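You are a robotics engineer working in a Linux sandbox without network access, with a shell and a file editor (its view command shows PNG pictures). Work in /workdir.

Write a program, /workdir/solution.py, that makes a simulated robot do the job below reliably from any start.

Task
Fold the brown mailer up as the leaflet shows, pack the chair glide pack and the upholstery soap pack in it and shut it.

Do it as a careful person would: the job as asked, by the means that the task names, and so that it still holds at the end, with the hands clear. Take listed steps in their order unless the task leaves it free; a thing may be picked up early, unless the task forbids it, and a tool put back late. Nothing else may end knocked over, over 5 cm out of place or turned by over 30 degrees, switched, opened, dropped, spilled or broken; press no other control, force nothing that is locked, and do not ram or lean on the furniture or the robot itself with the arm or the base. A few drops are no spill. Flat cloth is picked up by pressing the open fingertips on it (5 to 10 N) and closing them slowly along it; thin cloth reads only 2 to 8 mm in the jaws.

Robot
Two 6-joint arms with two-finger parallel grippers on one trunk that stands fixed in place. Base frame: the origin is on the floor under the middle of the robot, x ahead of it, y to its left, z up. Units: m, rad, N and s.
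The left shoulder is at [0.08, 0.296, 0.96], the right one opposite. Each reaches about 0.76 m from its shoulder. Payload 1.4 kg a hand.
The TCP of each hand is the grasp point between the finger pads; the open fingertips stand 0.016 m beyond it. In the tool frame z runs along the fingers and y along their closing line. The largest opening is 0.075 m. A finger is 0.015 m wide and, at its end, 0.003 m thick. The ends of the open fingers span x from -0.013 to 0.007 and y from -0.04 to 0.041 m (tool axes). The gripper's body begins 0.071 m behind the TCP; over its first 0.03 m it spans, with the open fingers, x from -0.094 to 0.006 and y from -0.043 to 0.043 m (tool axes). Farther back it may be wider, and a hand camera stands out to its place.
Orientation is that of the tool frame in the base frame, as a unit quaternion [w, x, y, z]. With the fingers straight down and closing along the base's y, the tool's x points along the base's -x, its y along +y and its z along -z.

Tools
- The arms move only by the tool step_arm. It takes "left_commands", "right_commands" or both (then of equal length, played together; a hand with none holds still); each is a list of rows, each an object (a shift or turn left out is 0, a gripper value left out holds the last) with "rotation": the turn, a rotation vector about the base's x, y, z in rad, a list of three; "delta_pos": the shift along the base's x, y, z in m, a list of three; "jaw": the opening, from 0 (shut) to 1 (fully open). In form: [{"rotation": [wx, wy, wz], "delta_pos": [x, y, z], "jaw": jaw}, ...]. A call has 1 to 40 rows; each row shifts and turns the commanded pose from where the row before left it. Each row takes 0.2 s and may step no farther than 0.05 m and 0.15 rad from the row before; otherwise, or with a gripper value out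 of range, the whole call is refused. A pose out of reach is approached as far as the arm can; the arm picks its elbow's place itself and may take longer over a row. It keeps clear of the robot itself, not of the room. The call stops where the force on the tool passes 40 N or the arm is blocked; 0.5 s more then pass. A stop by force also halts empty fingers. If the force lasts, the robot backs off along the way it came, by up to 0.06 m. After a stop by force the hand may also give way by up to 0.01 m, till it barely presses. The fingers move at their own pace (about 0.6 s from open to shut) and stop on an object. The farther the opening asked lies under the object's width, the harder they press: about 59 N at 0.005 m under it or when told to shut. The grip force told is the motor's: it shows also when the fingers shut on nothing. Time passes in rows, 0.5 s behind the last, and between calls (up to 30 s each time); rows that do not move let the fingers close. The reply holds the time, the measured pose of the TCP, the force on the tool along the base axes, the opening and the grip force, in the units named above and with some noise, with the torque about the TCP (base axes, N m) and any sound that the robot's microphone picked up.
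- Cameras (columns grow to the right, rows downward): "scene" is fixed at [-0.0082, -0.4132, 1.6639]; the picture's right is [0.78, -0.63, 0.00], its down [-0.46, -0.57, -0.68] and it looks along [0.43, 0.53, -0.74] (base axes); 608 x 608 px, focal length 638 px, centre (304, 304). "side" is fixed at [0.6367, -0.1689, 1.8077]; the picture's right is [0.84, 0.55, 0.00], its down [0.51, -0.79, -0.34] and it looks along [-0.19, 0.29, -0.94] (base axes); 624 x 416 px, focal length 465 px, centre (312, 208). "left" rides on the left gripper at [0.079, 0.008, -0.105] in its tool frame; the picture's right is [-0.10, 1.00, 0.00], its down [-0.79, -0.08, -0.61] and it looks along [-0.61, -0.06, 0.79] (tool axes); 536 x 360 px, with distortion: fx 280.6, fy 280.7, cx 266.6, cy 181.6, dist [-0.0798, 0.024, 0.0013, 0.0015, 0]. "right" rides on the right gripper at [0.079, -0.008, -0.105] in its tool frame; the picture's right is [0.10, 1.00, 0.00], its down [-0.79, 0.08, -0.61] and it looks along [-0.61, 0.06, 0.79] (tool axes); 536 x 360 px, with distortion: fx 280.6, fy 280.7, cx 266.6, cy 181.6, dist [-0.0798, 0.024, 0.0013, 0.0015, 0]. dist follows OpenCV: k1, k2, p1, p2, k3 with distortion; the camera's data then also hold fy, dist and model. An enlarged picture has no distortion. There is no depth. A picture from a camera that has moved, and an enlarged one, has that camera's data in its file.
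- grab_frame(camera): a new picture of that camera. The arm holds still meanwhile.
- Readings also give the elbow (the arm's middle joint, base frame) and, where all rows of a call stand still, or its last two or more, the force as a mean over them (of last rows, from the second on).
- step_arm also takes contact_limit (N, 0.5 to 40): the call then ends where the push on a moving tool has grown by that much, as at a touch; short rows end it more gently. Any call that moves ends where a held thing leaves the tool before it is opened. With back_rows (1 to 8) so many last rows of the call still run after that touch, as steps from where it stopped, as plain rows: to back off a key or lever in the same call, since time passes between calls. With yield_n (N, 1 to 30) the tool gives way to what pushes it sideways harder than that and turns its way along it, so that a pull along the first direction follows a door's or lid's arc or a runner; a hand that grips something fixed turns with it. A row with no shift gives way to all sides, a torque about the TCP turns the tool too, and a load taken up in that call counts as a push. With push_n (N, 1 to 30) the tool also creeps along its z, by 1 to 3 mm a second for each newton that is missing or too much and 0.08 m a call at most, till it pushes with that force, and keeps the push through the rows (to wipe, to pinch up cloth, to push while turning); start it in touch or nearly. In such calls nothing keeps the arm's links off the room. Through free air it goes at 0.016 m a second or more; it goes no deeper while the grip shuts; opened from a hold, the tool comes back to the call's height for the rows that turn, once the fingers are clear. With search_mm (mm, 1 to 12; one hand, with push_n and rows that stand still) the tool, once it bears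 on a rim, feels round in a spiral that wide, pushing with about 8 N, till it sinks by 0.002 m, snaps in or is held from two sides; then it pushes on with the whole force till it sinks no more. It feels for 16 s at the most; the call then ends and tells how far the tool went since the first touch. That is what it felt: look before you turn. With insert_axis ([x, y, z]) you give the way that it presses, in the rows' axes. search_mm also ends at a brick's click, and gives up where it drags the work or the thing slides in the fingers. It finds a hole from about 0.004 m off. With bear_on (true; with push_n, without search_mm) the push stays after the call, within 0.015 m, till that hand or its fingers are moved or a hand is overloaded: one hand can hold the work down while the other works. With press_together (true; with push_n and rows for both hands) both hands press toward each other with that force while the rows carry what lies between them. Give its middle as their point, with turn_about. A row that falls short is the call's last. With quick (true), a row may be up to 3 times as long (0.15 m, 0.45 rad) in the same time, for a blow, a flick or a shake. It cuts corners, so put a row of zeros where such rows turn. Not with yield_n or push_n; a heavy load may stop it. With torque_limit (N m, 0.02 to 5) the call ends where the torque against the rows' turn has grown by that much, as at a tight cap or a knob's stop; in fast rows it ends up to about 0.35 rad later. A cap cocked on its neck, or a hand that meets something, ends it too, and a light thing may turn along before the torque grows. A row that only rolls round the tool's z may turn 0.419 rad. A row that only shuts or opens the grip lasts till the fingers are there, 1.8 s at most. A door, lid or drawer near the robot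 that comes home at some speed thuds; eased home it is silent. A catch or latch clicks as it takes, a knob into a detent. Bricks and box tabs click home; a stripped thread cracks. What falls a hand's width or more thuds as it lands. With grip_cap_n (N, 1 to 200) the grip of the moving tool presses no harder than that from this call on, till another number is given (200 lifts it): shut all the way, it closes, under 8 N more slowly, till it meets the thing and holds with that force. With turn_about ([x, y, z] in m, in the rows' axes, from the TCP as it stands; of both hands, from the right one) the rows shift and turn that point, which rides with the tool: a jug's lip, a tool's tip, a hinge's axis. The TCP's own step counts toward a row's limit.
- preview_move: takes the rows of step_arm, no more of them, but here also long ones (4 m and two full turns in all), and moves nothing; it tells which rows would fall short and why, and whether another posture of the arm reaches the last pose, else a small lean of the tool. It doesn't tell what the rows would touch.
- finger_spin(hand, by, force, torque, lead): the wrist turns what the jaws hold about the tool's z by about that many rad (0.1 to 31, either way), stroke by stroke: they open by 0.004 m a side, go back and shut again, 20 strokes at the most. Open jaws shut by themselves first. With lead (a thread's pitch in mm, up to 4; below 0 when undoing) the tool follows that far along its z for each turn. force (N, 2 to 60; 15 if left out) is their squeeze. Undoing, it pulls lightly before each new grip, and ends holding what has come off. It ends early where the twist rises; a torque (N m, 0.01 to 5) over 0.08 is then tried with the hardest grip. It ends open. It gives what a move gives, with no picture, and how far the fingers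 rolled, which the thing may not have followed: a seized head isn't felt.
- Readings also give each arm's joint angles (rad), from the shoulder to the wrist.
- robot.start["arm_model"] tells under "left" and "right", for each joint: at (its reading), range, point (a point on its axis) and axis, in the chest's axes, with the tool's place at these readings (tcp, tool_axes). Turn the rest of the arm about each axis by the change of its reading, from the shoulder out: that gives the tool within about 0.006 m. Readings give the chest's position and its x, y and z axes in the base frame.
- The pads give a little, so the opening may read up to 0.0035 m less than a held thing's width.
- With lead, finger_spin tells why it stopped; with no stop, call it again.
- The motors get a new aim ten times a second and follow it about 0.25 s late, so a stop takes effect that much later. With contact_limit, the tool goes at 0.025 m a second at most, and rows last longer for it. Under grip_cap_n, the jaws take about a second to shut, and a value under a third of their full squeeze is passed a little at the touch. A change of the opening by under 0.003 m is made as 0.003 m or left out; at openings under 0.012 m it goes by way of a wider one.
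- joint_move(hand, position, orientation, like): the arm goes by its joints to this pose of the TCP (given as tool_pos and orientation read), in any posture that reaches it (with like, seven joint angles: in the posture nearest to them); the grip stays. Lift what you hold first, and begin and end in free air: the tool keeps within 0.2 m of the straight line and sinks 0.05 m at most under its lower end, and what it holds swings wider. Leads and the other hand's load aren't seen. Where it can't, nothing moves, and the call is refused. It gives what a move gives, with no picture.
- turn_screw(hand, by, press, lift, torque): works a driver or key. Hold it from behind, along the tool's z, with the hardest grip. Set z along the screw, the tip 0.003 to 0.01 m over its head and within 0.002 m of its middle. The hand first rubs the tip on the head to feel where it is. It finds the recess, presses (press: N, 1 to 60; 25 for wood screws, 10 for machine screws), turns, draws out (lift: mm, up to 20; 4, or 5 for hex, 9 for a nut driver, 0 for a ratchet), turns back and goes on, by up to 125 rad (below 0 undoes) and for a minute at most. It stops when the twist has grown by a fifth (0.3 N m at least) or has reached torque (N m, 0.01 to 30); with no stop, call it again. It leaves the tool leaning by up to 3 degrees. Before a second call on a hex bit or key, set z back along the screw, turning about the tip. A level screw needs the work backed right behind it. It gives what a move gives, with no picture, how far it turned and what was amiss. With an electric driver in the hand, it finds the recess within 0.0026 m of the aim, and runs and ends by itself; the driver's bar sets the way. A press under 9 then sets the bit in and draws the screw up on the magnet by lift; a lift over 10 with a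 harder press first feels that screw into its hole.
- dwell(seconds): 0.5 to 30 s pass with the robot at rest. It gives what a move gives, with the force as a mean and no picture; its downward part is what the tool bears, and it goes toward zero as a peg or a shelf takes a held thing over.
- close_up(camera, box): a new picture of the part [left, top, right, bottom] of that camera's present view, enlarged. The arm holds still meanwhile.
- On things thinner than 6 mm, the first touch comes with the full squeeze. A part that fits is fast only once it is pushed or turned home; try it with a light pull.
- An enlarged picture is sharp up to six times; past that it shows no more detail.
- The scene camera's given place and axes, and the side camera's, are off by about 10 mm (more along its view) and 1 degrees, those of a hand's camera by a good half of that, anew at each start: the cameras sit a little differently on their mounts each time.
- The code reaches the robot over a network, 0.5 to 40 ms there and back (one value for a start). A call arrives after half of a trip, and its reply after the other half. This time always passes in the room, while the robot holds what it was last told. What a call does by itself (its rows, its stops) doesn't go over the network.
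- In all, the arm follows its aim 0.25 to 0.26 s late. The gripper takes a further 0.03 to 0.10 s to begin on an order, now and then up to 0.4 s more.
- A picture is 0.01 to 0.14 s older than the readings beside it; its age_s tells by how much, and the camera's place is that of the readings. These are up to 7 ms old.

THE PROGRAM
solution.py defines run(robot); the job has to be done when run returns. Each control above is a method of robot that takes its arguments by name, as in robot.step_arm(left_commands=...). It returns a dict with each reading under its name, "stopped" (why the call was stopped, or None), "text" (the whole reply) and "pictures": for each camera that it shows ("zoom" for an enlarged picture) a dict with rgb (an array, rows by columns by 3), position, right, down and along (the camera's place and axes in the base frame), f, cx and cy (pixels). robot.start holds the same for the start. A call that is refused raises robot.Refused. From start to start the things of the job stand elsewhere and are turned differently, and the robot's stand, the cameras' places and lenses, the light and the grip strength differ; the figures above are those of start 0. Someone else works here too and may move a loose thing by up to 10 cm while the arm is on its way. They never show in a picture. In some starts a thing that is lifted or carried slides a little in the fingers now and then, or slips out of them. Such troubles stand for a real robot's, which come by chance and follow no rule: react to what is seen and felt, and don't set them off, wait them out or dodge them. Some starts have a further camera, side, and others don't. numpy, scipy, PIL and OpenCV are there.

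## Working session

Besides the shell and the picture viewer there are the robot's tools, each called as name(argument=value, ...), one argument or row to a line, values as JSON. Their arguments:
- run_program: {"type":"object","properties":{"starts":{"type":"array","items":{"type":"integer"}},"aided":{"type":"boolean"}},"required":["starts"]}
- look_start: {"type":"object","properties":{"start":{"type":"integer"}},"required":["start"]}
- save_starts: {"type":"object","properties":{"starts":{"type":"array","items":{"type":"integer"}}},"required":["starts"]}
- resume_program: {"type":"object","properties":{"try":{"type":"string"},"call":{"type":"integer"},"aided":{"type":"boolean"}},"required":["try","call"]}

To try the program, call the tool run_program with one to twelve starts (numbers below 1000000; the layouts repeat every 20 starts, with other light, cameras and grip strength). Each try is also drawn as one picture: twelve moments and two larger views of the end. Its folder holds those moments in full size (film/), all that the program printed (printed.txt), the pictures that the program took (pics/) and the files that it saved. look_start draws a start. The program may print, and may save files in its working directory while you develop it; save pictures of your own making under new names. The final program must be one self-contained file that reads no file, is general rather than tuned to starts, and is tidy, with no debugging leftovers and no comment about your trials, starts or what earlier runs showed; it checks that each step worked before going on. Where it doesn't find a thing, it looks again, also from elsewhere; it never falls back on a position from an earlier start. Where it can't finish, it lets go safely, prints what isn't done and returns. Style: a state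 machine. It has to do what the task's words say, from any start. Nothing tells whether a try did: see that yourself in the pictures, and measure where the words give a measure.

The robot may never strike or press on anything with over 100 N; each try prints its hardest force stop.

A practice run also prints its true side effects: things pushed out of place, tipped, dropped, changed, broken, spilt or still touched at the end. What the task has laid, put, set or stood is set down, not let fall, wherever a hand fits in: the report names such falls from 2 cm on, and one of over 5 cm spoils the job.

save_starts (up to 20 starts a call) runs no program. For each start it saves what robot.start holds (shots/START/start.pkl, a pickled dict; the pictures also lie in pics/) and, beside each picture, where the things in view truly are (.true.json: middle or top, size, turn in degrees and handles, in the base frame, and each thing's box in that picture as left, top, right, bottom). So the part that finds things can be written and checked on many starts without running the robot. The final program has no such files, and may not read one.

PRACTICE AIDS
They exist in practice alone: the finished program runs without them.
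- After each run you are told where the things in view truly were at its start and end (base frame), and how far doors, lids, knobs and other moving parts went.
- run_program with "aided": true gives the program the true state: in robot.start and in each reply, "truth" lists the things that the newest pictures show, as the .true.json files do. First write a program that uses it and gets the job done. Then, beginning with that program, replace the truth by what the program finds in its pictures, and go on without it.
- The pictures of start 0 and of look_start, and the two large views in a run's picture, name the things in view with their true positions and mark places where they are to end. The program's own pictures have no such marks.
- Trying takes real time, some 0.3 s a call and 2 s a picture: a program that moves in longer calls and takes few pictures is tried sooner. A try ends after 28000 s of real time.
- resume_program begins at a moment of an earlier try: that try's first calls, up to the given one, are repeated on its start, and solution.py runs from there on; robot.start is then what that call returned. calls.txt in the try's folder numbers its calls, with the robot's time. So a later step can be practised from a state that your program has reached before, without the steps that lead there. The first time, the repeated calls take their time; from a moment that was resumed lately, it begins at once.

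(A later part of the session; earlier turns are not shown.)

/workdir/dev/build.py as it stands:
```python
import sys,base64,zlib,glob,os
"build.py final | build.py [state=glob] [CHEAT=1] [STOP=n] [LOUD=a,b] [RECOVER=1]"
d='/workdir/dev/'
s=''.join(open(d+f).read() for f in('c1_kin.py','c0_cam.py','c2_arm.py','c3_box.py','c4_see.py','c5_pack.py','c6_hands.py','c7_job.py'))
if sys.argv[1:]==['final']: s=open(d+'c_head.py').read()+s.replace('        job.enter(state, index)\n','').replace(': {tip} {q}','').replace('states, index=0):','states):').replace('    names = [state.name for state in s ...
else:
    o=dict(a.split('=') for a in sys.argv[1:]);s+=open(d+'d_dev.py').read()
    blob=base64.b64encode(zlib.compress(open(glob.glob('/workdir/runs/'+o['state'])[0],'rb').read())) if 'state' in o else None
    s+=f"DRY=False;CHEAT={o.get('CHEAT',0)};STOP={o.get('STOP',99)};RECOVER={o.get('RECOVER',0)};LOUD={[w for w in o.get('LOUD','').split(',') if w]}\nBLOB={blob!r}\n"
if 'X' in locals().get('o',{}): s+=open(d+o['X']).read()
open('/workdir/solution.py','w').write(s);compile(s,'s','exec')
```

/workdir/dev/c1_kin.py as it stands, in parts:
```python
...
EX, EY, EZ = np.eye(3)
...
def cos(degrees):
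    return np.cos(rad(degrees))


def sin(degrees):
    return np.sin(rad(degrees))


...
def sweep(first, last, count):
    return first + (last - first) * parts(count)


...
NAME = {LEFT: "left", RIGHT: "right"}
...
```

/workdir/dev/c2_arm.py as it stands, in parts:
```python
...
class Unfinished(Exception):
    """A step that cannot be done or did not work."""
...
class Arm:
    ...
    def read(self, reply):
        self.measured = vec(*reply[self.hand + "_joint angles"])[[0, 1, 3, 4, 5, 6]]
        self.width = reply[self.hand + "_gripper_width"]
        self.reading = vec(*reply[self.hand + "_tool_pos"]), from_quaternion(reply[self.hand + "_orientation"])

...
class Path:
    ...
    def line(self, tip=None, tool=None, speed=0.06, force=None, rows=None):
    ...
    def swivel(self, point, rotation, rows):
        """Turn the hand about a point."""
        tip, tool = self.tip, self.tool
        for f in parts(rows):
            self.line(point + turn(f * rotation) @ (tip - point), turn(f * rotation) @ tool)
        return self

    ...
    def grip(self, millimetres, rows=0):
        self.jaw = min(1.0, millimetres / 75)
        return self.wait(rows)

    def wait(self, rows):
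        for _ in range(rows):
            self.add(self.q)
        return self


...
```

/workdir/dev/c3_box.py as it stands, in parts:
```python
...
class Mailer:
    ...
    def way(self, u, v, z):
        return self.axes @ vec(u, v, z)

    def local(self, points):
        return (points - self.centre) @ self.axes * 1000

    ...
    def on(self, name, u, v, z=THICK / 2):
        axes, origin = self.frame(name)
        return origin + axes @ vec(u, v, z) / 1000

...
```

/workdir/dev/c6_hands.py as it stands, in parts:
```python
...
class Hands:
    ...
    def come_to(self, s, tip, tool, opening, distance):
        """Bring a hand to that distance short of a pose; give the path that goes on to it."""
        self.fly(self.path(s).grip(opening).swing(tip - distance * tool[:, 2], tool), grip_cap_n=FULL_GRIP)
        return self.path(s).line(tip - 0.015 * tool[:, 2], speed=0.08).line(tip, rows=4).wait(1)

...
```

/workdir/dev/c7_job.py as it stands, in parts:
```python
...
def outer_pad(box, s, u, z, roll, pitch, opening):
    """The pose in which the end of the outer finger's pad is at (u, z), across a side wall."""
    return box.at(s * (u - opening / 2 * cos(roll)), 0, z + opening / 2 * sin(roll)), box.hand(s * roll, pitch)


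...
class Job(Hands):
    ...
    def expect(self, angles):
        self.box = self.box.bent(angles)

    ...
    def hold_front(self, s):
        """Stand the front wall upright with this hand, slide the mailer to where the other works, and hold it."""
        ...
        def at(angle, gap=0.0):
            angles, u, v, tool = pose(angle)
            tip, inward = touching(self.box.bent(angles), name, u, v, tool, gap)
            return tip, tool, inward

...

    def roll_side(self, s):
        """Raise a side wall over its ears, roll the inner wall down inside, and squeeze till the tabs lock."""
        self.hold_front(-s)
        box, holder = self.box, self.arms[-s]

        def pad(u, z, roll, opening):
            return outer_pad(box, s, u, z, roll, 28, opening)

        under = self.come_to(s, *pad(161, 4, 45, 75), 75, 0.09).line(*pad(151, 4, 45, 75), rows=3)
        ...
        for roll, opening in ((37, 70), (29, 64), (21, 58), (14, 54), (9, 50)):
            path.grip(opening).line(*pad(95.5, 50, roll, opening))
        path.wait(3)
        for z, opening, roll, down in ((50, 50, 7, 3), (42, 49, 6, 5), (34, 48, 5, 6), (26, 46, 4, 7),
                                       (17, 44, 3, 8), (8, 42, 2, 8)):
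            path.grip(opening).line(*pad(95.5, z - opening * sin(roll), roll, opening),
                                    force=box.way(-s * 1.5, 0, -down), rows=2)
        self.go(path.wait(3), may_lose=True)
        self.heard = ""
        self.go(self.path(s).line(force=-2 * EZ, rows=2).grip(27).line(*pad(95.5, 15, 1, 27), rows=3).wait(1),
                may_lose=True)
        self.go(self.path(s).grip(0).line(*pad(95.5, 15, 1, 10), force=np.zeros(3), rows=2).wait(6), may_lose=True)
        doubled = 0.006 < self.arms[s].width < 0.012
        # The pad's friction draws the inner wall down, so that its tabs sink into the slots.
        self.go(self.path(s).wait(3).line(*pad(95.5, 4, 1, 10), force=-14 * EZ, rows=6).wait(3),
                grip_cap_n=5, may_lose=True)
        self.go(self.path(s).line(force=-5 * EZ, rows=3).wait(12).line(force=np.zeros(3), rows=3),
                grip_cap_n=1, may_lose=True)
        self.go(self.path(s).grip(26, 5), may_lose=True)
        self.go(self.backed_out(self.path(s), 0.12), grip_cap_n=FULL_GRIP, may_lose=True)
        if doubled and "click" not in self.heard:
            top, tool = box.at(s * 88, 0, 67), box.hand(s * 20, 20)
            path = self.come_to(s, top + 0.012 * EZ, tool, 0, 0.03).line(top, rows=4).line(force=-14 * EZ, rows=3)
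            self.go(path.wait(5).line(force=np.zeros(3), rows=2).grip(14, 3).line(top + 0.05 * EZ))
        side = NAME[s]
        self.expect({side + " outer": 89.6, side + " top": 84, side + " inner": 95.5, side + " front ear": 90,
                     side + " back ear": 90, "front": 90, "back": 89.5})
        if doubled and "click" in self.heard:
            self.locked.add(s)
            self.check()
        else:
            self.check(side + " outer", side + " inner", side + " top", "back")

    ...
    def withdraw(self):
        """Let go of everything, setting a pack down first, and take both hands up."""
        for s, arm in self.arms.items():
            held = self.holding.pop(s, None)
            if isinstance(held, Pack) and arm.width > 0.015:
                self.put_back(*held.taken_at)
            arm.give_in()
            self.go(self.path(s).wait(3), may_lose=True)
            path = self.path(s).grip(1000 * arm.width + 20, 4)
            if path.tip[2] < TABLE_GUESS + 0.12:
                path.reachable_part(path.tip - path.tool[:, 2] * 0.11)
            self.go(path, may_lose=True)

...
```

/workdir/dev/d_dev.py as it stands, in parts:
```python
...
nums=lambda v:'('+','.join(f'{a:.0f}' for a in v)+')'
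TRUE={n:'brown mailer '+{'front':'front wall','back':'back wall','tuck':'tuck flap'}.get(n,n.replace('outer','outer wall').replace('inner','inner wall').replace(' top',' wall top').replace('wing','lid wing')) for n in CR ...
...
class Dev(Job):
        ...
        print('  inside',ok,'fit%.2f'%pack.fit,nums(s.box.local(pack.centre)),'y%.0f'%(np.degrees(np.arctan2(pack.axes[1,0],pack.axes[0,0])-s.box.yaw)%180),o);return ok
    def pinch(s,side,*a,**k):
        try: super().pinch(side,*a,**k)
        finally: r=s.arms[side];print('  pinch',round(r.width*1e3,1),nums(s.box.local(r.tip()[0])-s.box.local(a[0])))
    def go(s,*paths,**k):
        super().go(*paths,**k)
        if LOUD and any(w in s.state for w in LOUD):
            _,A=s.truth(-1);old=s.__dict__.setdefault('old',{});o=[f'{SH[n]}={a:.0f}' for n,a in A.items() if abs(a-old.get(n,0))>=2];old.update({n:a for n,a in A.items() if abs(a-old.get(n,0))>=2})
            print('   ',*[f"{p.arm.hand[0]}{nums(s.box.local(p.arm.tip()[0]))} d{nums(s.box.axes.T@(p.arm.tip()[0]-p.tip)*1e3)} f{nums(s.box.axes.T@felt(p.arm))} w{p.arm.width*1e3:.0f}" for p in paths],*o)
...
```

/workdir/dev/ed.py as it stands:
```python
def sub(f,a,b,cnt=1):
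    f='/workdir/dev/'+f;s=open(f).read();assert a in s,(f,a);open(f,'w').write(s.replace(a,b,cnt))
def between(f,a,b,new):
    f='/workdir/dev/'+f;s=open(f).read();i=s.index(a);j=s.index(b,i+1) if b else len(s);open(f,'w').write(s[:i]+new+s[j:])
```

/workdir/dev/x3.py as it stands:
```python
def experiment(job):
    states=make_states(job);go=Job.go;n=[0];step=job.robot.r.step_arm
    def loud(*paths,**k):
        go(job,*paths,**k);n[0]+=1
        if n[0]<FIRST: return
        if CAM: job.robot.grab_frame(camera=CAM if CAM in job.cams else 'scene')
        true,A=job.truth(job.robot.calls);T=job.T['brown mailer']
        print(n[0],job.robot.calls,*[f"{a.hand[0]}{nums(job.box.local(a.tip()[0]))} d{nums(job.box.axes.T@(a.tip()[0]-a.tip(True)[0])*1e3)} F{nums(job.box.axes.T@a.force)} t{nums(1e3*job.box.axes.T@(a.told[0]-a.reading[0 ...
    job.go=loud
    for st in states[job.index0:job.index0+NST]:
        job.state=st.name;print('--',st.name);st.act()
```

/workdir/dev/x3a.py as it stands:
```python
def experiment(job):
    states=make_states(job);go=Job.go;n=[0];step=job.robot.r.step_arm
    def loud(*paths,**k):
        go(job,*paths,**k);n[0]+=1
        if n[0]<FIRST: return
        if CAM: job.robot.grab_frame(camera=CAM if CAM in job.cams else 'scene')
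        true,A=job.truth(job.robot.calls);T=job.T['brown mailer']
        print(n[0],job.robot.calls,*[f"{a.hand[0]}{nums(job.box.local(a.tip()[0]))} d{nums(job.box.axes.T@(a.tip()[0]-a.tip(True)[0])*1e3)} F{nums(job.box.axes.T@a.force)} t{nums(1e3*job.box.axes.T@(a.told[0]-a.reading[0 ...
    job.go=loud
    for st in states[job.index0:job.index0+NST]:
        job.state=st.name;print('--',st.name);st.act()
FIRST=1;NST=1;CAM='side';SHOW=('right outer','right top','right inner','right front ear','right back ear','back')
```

resume_program(
  try="103_start47",
  call=242,
  aided=true,
)

```text
start 47: the program ran to its end; ended at 816 s after 26 calls; force stops 0; side effects: mailer front is still touched; picture: runs/108_start47/film.png
truly, at the start (base frame, m): brown mailer middle [0.466, 0.191, 0.741], turned -80.0 degrees; chair glide pack middle [0.639, -0.245, 0.749], turned 55.0 degrees; brown mailer inside top [0.47, 0.191, 0.743], turned -80.0 degrees; upholstery soap pack middle [0.63, -0.115, 0.749], turned 68.0 degrees; brown mailer front wall middle [0.379, 0.176, 0.741], turned to 0.0 degrees (shut 90.0, open 0.0); brown mailer right front ear middle [0.4, 0.063, 0.741], turned to -0.0 degrees (shut 90.0, open 0.0); brown mailer left front ear middle [0.361, 0.289, 0.741], turned to -0.0 degrees (shut 90.0, open 0.0); brown mailer right outer wall middle [0.487, 0.067, 0.741], turned to -0.0 degrees (shut 90.0, open 0.0); white tray middle [0.435, -0.235, 0.752], turned -90.0 degrees; brown mailer left outer wall middle [0.445, 0.314, 0.741], turned to -0.0 degrees (shut 90.0, open 0.0); brown mailer right wall top middle [0.493, 0.033, 0.741], turned to 0.0 degrees (shut 90.0, open 0.0); brown mailer left wall top middle [0.439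, 0.348, 0.741], turned to 0.0 degrees (shut 90.0, open 0.0); brown mailer right inner wall middle [0.498, -0.001, 0.741], turned to 0.0 degrees (shut 90.0, open 0.0); brown mailer back wall middle [0.553, 0.205, 0.741], turned to -0.0 degrees (shut 90.0, open 0.0); brown mailer left inner wall middle [0.433, 0.382, 0.741], turned to 0.0 degrees (shut 90.0, open 0.0); brown mailer right back ear middle [0.57, 0.092, 0.741], turned to 0.0 degrees (shut 90.0, open 0.0)
truly, at the end (base frame, m): brown mailer middle [0.438, 0.143, 0.741], turned -89.0 degrees; chair glide pack middle [0.639, -0.245, 0.749], turned 55.0 degrees; brown mailer inside top [0.442, 0.143, 0.743], turned -89.0 degrees; upholstery soap pack middle [0.63, -0.115, 0.749], turned 68.0 degrees; brown mailer left inner wall middle [0.437, 0.23, 0.774], turned to 97.6 degrees (shut 90.0, open 0.0); brown mailer front wall middle [0.382, 0.143, 0.773], turned to 91.0 degrees (shut 90.0, open 0.0); brown mailer left outer wall middle [0.437, 0.237, 0.773], turned to 89.6 degrees (shut 90.0, open 0.0); brown mailer left wall top middle [0.437, 0.234, 0.805], turned to 81.7 degrees (shut 90.0, open 0.0); brown mailer left back ear middle [0.469, 0.234, 0.772], turned to 89.5 degrees (shut 90.0, open 0.0); brown mailer back wall middle [0.495, 0.144, 0.773], turned to 89.4 degrees (shut 90.0, open 0.0); brown mailer right lid wing middle [0.497, 0.039, 0.86], turned to 0.1 degrees (shut 90.0, open 0.0); brown mailer left lid wing middle [0.494, 0.25, 0.86], turned to 0.0 degrees (shut 90.0, open 0.0); brown mailer right wall top middle [0.44, 0.053, 0.805], turned to 83.9 degrees (shut 90.0, open 0.0); brown mailer lid middle [0.496, 0.144, 0.859], turned to 0.3 degrees (shut 90.0, open 0.0); brown mailer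 right inner wall middle [0.44, 0.057, 0.774], turned to 95.5 degrees (shut 90.0, open 0.0); brown mailer right outer wall middle [0.44, 0.05, 0.773], turned to 89.6 degrees (shut 90.0, open 0.0)
truly, parts that move: brown mailer front wall turns from 90 (shut) to 0 (open) degrees: 0 at the start, 0 to 91 on the way, 91 at the end; brown mailer right front ear turns from 90 (shut) to 0 (open) degrees: -0 at the start, -0 to 162.7 on the way, 89.5 at the end; brown mailer left front ear turns from 90 (shut) to 0 (open) degrees: -0 at the start, -0 to 162.2 on the way, 89.5 at the end; brown mailer right outer wall turns from 90 (shut) to 0 (open) degrees: -0 at the start, -0 to 90 on the way, 89.6 at the end; brown mailer left outer wall turns from 90 (shut) to 0 (open) degrees: -0 at the start, -0.1 to 89.9 on the way, 89.6 at the end; brown mailer right wall top turns from 90 (shut) to 0 (open) degrees: 0 at the start, 0 to 156.8 on the way, 83.9 at the end; brown mailer left wall top turns from 90 (shut) to 0 (open) degrees: 0 at the start, 0 to 156.7 on the way, 81.7 at the end; brown mailer right inner wall turns from 90 (shut) to 0 (open) degrees: 0 at the start, 0 to 110.5 on the way, 95.5 at the end
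-- lock the right wall
1 244 l(-53,-57,28) d(-2,-0,-1) F(0,0,-10) t(-10,-25,-14) w2 r(193,-43,85) d(2,-1,-2) F(0,0,0) t(-3,2,9) w75 ro=-0 rt=94 ri=4 rfe=98 B=89 (1,1) 0
2 246 l(-57,-57,31) d(-4,1,-1) F(0,0,-3) t(-0,-12,-3) w2 r(193,-43,85) d(2,-0,-2) F(0,0,0) t(-3,2,8) w75 ro=-0 rt=94 ri=4 rfe=98 B=89 (-4,-0) 2
3 248 l(-57,-57,31) d(-4,1,-1) F(0,0,-3) t(0,-11,-3) w2 r(133,2,31) d(9,2,1) F(0,0,0) t(-10,-1,-6) w75 ro=-0 rt=94 ri=4 rfe=98 rbe=96 (-4,-0) 2
4 250 l(-57,-59,28) d(-6,-2,-1) F(0,0,-10) t(-6,-10,-13) w2 r(69,1,80) d(-1,1,4) F(-2,0,0) t(-10,-2,-1) w75 ro=86 rt=94 ri=4 rfe=98 rbe=96 (-6,-1) 0
5 252 l(-57,-59,28) d(-6,-2,-1) F(0,0,-10) t(-5,-10,-13) w2 r(75,-14,3) d(1,-14,-4) F(-2,0,-8) t(14,-11,-33) w42 ro=89 rt=98 ri=58 rfe=92 rbe=91 B=89 (-7,-0) 0
6 254 l(-56,-58,28) d(-5,-1,-1) F(0,0,-10) t(-6,-10,-13) w2 r(76,-10,7) d(-6,-10,-8) F(0,0,-2) t(14,5,8) w28 ro=89 rt=94 ri=68 rfe=90 rbe=90 B=89 (-6,-0) 0
7 256 l(-55,-58,28) d(-4,-1,-2) F(0,0,-10) t(-8,-11,-14) w2 r(87,-9,9) d(-3,-9,-6) F(0,0,0) t(-0,11,18) w8 ro=90 rt=70 ri=110 rfe=90 rbe=90 B=89 (-4,-0) 0
8 258 l(-55,-58,28) d(-4,-0,-1) F(0,0,-10) t(-8,-11,-13) w2 r(87,-13,4) d(-4,-13,-0) F(0,0,-14) t(42,-31,-56) w9 ro=90 rt=77 ri=103 rfe=90 rbe=90 B=89 (-4,-0) 0
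9 260 l(-55,-58,28) d(-4,-0,-1) F(0,0,-10) t(-8,-11,-13) w2 r(87,-10,7) d(-3,-10,3) F(0,0,0) t(6,5,-15) w9 ro=90 rt=78 ri=102 rfe=90 rbe=90 B=89 (-4,1) 0
  heard click, click
10 262 l(-55,-58,28) d(-4,-1,-1) F(0,0,-10) t(-8,-11,-14) w2 r(94,-8,7) d(4,-8,3) F(0,0,0) t(0,4,-15) w26 ro=90 rt=82 ri=97 rfe=90 rbe=90 B=89 (-4,1) 0
11 264 l(-55,-58,28) d(-4,-0,-2) F(0,0,-10) t(-8,-11,-14) w2 r(92,-61,120) d(-0,1,0) F(0,0,0) t(-4,3,17) w26 ro=90 rt=84 ri=96 rfe=90 B=89 (-3,-0) 0
12 266 l(-55,-58,28) d(-4,-0,-2) F(0,0,-10) t(-8,-11,-14) w2 r(196,-20,135) d(1,-0,0) F(0,0,0) t(-3,1,-2) w0 rt=84 rfe=90 B=89 (-3,-0) 0
  look47 240/282 moved(-5,0)y1.4  | err(-2,0)y0.1
```

```bash
cd /workdir/runs; head -14 108_start47/printed.txt | cut -c1-250
```

```text
-- lock the right wall
1 244 l(-53,-57,28) d(-2,-0,-1) F(0,0,-10) t(-10,-25,-14) w2 r(193,-43,85) d(2,-1,-2) F(0,0,0) t(-3,2,9) w75 ro=-0 rt=94 ri=4 rfe=98 B=89 (1,1) 0
2 246 l(-57,-57,31) d(-4,1,-1) F(0,0,-3) t(-0,-12,-3) w2 r(193,-43,85) d(2,-0,-2) F(0,0,0) t(-3,2,8) w75 ro=-0 rt=94 ri=4 rfe=98 B=89 (-4,-0) 2
3 248 l(-57,-57,31) d(-4,1,-1) F(0,0,-3) t(0,-11,-3) w2 r(133,2,31) d(9,2,1) F(0,0,0) t(-10,-1,-6) w75 ro=-0 rt=94 ri=4 rfe=98 rbe=96 (-4,-0) 2
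4 250 l(-57,-59,28) d(-6,-2,-1) F(0,0,-10) t(-6,-10,-13) w2 r(69,1,80) d(-1,1,4) F(-2,0,0) t(-10,-2,-1) w75 ro=86 rt=94 ri=4 rfe=98 rbe=96 (-6,-1) 0
5 252 l(-57,-59,28) d(-6,-2,-1) F(0,0,-10) t(-5,-10,-13) w2 r(75,-14,3) d(1,-14,-4) F(-2,0,-8) t(14,-11,-33) w42 ro=89 rt=98 ri=58 rfe=92 rbe=91 B=89 (-7,-0) 0
6 254 l(-56,-58,28) d(-5,-1,-1) F(0,0,-10) t(-6,-10,-13) w2 r(76,-10,7) d(-6,-10,-8) F(0,0,-2) t(14,5,8) w28 ro=89 rt=94 ri=68 rfe=90 rbe=90 B=89 (-6,-0) 0
7 256 l(-55,-58,28) d(-4,-1,-2) F(0,0,-10) t(-8,-11,-14) w2 r(87,-9,9) d(-3,-9,-6) F(0,0,0) t(-0,11,18) w8 ro=90 rt=70 ri=110 rfe=90 rbe=90 B=89 (-4,-0) 0
8 258 l(-55,-58,28) d(-4,-0,-1) F(0,0,-10) t(-8,-11,-13) w2 r(87,-13,4) d(-4,-13,-0) F(0,0,-14) t(42,-31,-56) w9 ro=90 rt=77 ri=103 rfe=90 rbe=90 B=89 (-4,-0) 0
9 260 l(-55,-58,28) d(-4,-0,-1) F(0,0,-10) t(-8,-11,-13) w2 r(87,-10,7) d(-3,-10,3) F(0,0,0) t(6,5,-15) w9 ro=90 rt=78 ri=102 rfe=90 rbe=90 B=89 (-4,1) 0
  heard click, click
10 262 l(-55,-58,28) d(-4,-1,-1) F(0,0,-10) t(-8,-11,-14) w2 r(94,-8,7) d(4,-8,3) F(0,0,0) t(0,4,-15) w26 ro=90 rt=82 ri=97 rfe=90 rbe=90 B=89 (-4,1) 0
11 264 l(-55,-58,28) d(-4,-0,-2) F(0,0,-10) t(-8,-11,-14) w2 r(92,-61,120) d(-0,1,0) F(0,0,0) t(-4,3,17) w26 ro=90 rt=84 ri=96 rfe=90 B=89 (-3,-0) 0
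12 266 l(-55,-58,28) d(-4,-0,-2) F(0,0,-10) t(-8,-11,-14) w2 r(196,-20,135) d(1,-0,0) F(0,0,0) t(-3,1,-2) w0 rt=84 rfe=90 B=89 (-3,-0) 0
```

```bash
cd /workdir/dev; python3 - <<'E'
from ed import *
s=open('c7_job.py').read()
i=s.index('    def roll_side(self, s):');j=s.index('        self.heard = ""\n')
s=s[:i]+'''    def tip_up(self, s):
        """Tip the mailer by its front wall till a finger fits under this side wall; give the place of the wall's end."""
        box, holder = self.box, self.arms[-s]
        first, axes = holder.tip()
        end = start = box.on(NAME[s] + " outer", s * 157, 0, 0)
        for _ in range(3):
            missing = 21 - box.local(end)[2]
            if missing > 4:
                path = self.path(-s).line(force=-3 * EZ, rows=2)
                self.go(path.swivel(box.at(-s * 93, 0, 0), box.way(0, -s * missing / 250, 0), 3).wait(2))
                tip, tool = holder.tip()
                end = tip + tool @ axes.T @ (start - first)
        return box.local(end)[::2] * (s, 1)

    def roll_side(self, s):
        """Raise a side wall over its ears, roll the inner wall down inside, and squeeze till the tabs lock."""
        self.hold_front(-s)
        box, side = self.box, NAME[s]
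        held, force = self.arms[-s].tip(planned=True), self.arms[-s].force

        def pad(u, z, roll, opening):
            return outer_pad(box, s, u, z, roll, 28, opening)

        def behind_wall(angle, gap=0):
            out, reach = np.interp(angle, (15, 45), (7, 2.5)) + gap, np.interp(angle, (45, 90), (50, 48))
            return pad(93.3 + reach * cos(angle) + out * sin(angle), 1.5 + reach * sin(angle) - out * cos(angle), 45, 75)

        first = box.angles[side + " outer"]
        if first < 25:
            u, z = self.tip_up(s)
            self.go(self.come_to(s, *pad(u + 19 - z, 8, 45, 75), 75, 0.09).line(*pad(u - 8, 8, 45, 75), rows=3).wait(1))
        else:
            self.go(self.come_to(s, *behind_wall(first, 7), 75, 0.09))
        path = self.path(s)
        for angle in sweep(max(first, 15), 90, 13):
            path.line(*behind_wall(angle), force=2 * box.way(-s * sin(angle), 0, cos(angle)))
        self.go(path.wait(2), self.path(-s).wait(3).line(*held, force=force, rows=4), may_lose=True)
        if np.linalg.norm(self.arms[s].tip()[0] - path.tip) > 0.022:
            raise Unfinished(f"the {side} wall does not rise")
        path = self.path(s)
        for roll, opening in ((37, 70), (29, 64), (21, 58), (14, 54), (9, 50)):
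            path.grip(opening).line(*pad(95.5, 50, roll, opening))
        path.wait(3)
        for z, opening, roll, down, rows in ((50, 50, 7, 3, 2), (42, 49, 6, 5, 2), (34, 48, 5, 6, 2), (26, 46, 4, 7, 3),
                                             (18, 44, 3, 6.5, 3), (10, 42, 2, 5.5, 3)):
            path.grip(opening).line(*pad(95.5, z - opening * sin(roll), roll, opening),
                                    force=box.way(-s * 1.5, 0, -down), rows=rows)
        self.go(path.wait(3), may_lose=True)
'''+s[j:]
s=s.replace('''        side = NAME[s]
        self.expect({side + " outer"''','''        self.expect({side + " outer"''')
s=s.replace('''        for s, arm in self.arms.items():
            held = self.holding.pop(s, None)
''','''        for s in sorted(self.arms, key=lambda s: s in self.holding):
            arm, held = self.arms[s], self.holding.pop(s, None)
''')
open('c7_job.py','w').write(s)
sub('x3.py',"true and nums(job.box.local(true.centre)[:2]),T['tilt'])","true and nums(job.box.local(true.centre)[:2]),T['tilt'],*['z%.0f'%(job.T[TRUE[n]]['centre'][2]*1e3-740) for n in SHOW[1:2]])")
sub('d_dev.py',"    def pinch(s,side","    def tip_up(s,side):\n        e=super().tip_up(side)\n        if LOUD or 'experiment' in globals(): print('  tipped',e)\n        return e\n    def pinch(s,side")
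E
cat x3.py > x3a.py; echo "FIRST=1;NST=1;CAM='side';SHOW=('right outer','right top','right inner')" >> x3a.py; python3 build.py state='103_start44/228.state' X=x3a.py
```

```text
(no output)
```

resume_program(
  try="103_start44",
  call=228,
  aided=true,
)

```text
start 44: the program ran to its end; ended at 767 s after 28 calls; force stops 0; side effects: mailer front is still touched; picture: runs/109_start44/film.png
truly, at the start (base frame, m): brown mailer middle [0.264, 0.28, 0.741], turned -92.0 degrees; chair glide pack middle [0.519, -0.232, 0.749], turned -118.0 degrees; brown mailer inside top [0.268, 0.279, 0.743], turned -92.0 degrees; upholstery soap pack middle [0.48, -0.055, 0.749], turned 78.0 degrees; brown mailer back wall middle [0.352, 0.276, 0.741], turned to -0.0 degrees (shut 90.0, open 0.0); brown mailer right back ear middle [0.345, 0.161, 0.741], turned to 0.0 degrees (shut 90.0, open 0.0); brown mailer right outer wall middle [0.258, 0.155, 0.741], turned to -0.0 degrees (shut 90.0, open 0.0); brown mailer lid middle [0.438, 0.272, 0.741], turned to -0.0 degrees (shut 90.0, open 0.0); brown mailer right wall top middle [0.257, 0.12, 0.741], turned to 0.0 degrees (shut 90.0, open 0.0); brown mailer front wall middle [0.176, 0.283, 0.741], turned to 0.0 degrees (shut 90.0, open 0.0); brown mailer right lid wing middle [0.434, 0.167, 0.741], turned to 0.0 degrees (shut 90.0, open 0.0); brown mailer left back ear middle [0.355, 0.391, 0.741], turned to 0.0 degrees (shut 90.0, open 0.0); brown mailer right front ear middle [0.172, 0.168, 0.741], turned to -0.0 degrees (shut 90.0, open 0.0); brown mailer right inner wall middle [0.255, 0.086, 0.741], turned to 0.0 degrees (shut 90.0, open 0.0); brown mailer left outer wall middle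 [0.269, 0.404, 0.741], turned to -0.0 degrees (shut 90.0, open 0.0); brown mailer left lid wing middle [0.443, 0.377, 0.741], turned to 0.0 degrees (shut 90.0, open 0.0)
truly, at the end (base frame, m): brown mailer middle [0.427, 0.204, 0.741], turned -90.0 degrees; chair glide pack middle [0.519, -0.232, 0.749], turned -118.0 degrees; brown mailer inside top [0.431, 0.204, 0.743], turned -90.0 degrees; upholstery soap pack middle [0.48, -0.055, 0.749], turned 78.0 degrees; brown mailer front wall middle [0.371, 0.204, 0.773], turned to 90.8 degrees (shut 90.0, open 0.0); brown mailer left inner wall middle [0.427, 0.291, 0.775], turned to 98.2 degrees (shut 90.0, open 0.0); brown mailer left outer wall middle [0.426, 0.298, 0.773], turned to 89.6 degrees (shut 90.0, open 0.0); brown mailer left wall top middle [0.426, 0.294, 0.805], turned to 81.1 degrees (shut 90.0, open 0.0); brown mailer left back ear middle [0.458, 0.295, 0.772], turned to 89.5 degrees (shut 90.0, open 0.0); brown mailer back wall middle [0.484, 0.205, 0.773], turned to 89.4 degrees (shut 90.0, open 0.0); brown mailer right lid wing middle [0.487, 0.099, 0.86], turned to -0.6 degrees (shut 90.0, open 0.0); brown mailer right wall top middle [0.428, 0.114, 0.805], turned to 83.5 degrees (shut 90.0, open 0.0); brown mailer left lid wing middle [0.485, 0.31, 0.86], turned to 0.0 degrees (shut 90.0, open 0.0); brown mailer lid middle [0.485, 0.205, 0.859], turned to -0.6 degrees (shut 90.0, open 0.0); brown mailer right inner wall middle [0.428, 0.118, 0.774], turned to 95.8 degrees (shut 90.0, open 0.0); brown mailer right outer wall middle [0.428, 0.111, 0.773], turned to 89.6 degrees (shut 90.0, open 0.0)
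truly, parts that move: brown mailer back wall turns from 90 (shut) to 0 (open) degrees: -0 at the start, -0 to 89.4 on the way, 89.4 at the end; brown mailer right back ear turns from 90 (shut) to 0 (open) degrees: 0 at the start, 0 to 100.5 on the way, 89.5 at the end; brown mailer right outer wall turns from 90 (shut) to 0 (open) degrees: -0 at the start, -0.2 to 89.9 on the way, 89.6 at the end; brown mailer lid turns from 90 (shut) to 0 (open) degrees: -0 at the start, -1 to -0 on the way, -0.6 at the end; brown mailer right wall top turns from 90 (shut) to 0 (open) degrees: 0 at the start, 0 to 98.4 on the way, 83.5 at the end; brown mailer front wall turns from 90 (shut) to 0 (open) degrees: 0 at the start, 0 to 91 on the way, 90.8 at the end; brown mailer right lid wing turns from 90 (shut) to 0 (open) degrees: 0 at the start, -0.6 to 0 on the way, -0.6 at the end; brown mailer left back ear turns from 90 (shut) to 0 (open) degrees: 0 at the start, 0 to 89.5 on the way, 89.5 at the end
-- lock the right wall
1 230 l(-55,-58,30) d(-3,0,-3) F(0,0,-3) t(1,-3,-3) w2 r(197,-20,134) d(2,0,-1) F(0,0,0) t(-2,-0,-3) w0 rt=94 ri=3 (-5,0) 3 z18
2 232 l(-56,-58,31) d(-3,0,-3) F(0,0,-3) t(0,-2,-3) w2 r(197,-19,135) d(1,1,-0) F(0,0,0) t(-2,-0,-3) w0 rt=94 ri=3 (-5,0) 4 z24
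  tipped [152.062  20.545]
3 234 l(-57,-57,31) d(-3,1,-3) F(0,0,-3) t(0,-3,-3) w2 r(183,-40,88) d(3,2,-3) F(0,0,0) t(-4,0,11) w75 ro=-0 rt=94 ri=3 (-5,0) 5 z25
4 236 l(-56,-58,31) d(-3,0,-3) F(0,0,-3) t(0,-3,-3) w2 r(120,5,36) d(3,5,2) F(0,0,0) t(-3,-4,-8) w75 ro=-0 rt=94 ri=3 (-5,1) 5 z25
5 238 l(-54,-57,27) d(-5,1,-3) F(0,0,-10) t(-6,-16,-11) w2 r(70,2,78) d(1,2,2) F(-2,0,0) t(-11,-3,-1) w75 ro=85 rt=94 ri=3 (-5,0) 0 z64
6 240 l(-54,-57,27) d(-4,1,-3) F(0,0,-10) t(-6,-16,-11) w2 r(72,-6,6) d(-2,-6,-4) F(-2,0,-6) t(8,-10,-26) w42 ro=89 rt=98 ri=53 (-5,1) 0 z64
7 242 l(-55,-57,27) d(-5,1,-3) F(0,0,-10) t(-5,-16,-11) w2 r(76,-4,9) d(-6,-4,-7) F(0,0,-2) t(14,1,9) w28 ro=89 rt=97 ri=65 (-6,1) 0 z64
8 244 l(-53,-57,27) d(-3,1,-3) F(0,0,-10) t(-7,-15,-11) w2 r(88,-4,10) d(-2,-4,-5) F(0,0,0) t(-1,7,18) w9 ro=90 rt=71 ri=109 (-3,0) 0 z66
  heard click, click
9 246 l(-53,-57,27) d(-3,1,-3) F(0,0,-10) t(-7,-15,-11) w2 r(88,-6,6) d(-2,-6,1) F(0,0,-14) t(42,-33,-64) w10 ro=90 rt=81 ri=100 (-3,0) 0 z65
10 248 l(-53,-58,27) d(-3,0,-3) F(0,0,-10) t(-7,-15,-11) w2 r(88,-4,8) d(-3,-4,4) F(0,0,0) t(8,0,-19) w10 ro=90 rt=81 ri=100 (-3,0) 0 z65
11 250 l(-53,-58,27) d(-3,0,-3) F(0,0,-10) t(-7,-15,-11) w2 r(94,-4,8) d(4,-4,4) F(0,0,0) t(2,-1,-19) w26 ro=90 rt=81 ri=98 (-3,0) 0 z65
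12 252 l(-53,-58,27) d(-3,0,-3) F(0,0,-10) t(-8,-15,-11) w2 r(90,-55,127) d(-2,7,7) F(0,0,0) t(-1,-3,13) w26 ro=90 rt=84 ri=96 (-3,0) 0 z65
13 254 l(-53,-58,27) d(-3,0,-3) F(0,0,-10) t(-8,-15,-11) w2 r(197,-19,134) d(2,1,-1) F(0,0,0) t(-2,-0,12) w0 rt=84 ri=96 (-3,0) 0 z65
  look46 227/270 moved(-4,1)y0.7  | err(-1,1)y0.5
```

```bash
cd /workdir/runs; head -8 109_start44/printed.txt | cut -c1-250
```

```text
-- lock the right wall
1 230 l(-55,-58,30) d(-3,0,-3) F(0,0,-3) t(1,-3,-3) w2 r(197,-20,134) d(2,0,-1) F(0,0,0) t(-2,-0,-3) w0 rt=94 ri=3 (-5,0) 3 z18
2 232 l(-56,-58,31) d(-3,0,-3) F(0,0,-3) t(0,-2,-3) w2 r(197,-19,135) d(1,1,-0) F(0,0,0) t(-2,-0,-3) w0 rt=94 ri=3 (-5,0) 4 z24
  tipped [152.062  20.545]
3 234 l(-57,-57,31) d(-3,1,-3) F(0,0,-3) t(0,-3,-3) w2 r(183,-40,88) d(3,2,-3) F(0,0,0) t(-4,0,11) w75 ro=-0 rt=94 ri=3 (-5,0) 5 z25
4 236 l(-56,-58,31) d(-3,0,-3) F(0,0,-3) t(0,-3,-3) w2 r(120,5,36) d(3,5,2) F(0,0,0) t(-3,-4,-8) w75 ro=-0 rt=94 ri=3 (-5,1) 5 z25
5 238 l(-54,-57,27) d(-5,1,-3) F(0,0,-10) t(-6,-16,-11) w2 r(70,2,78) d(1,2,2) F(-2,0,0) t(-11,-3,-1) w75 ro=85 rt=94 ri=3 (-5,0) 0 z64
6 240 l(-54,-57,27) d(-4,1,-3) F(0,0,-10) t(-6,-16,-11) w2 r(72,-6,6) d(-2,-6,-4) F(-2,0,-6) t(8,-10,-26) w42 ro=89 rt=98 ri=53 (-5,1) 0 z64
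```

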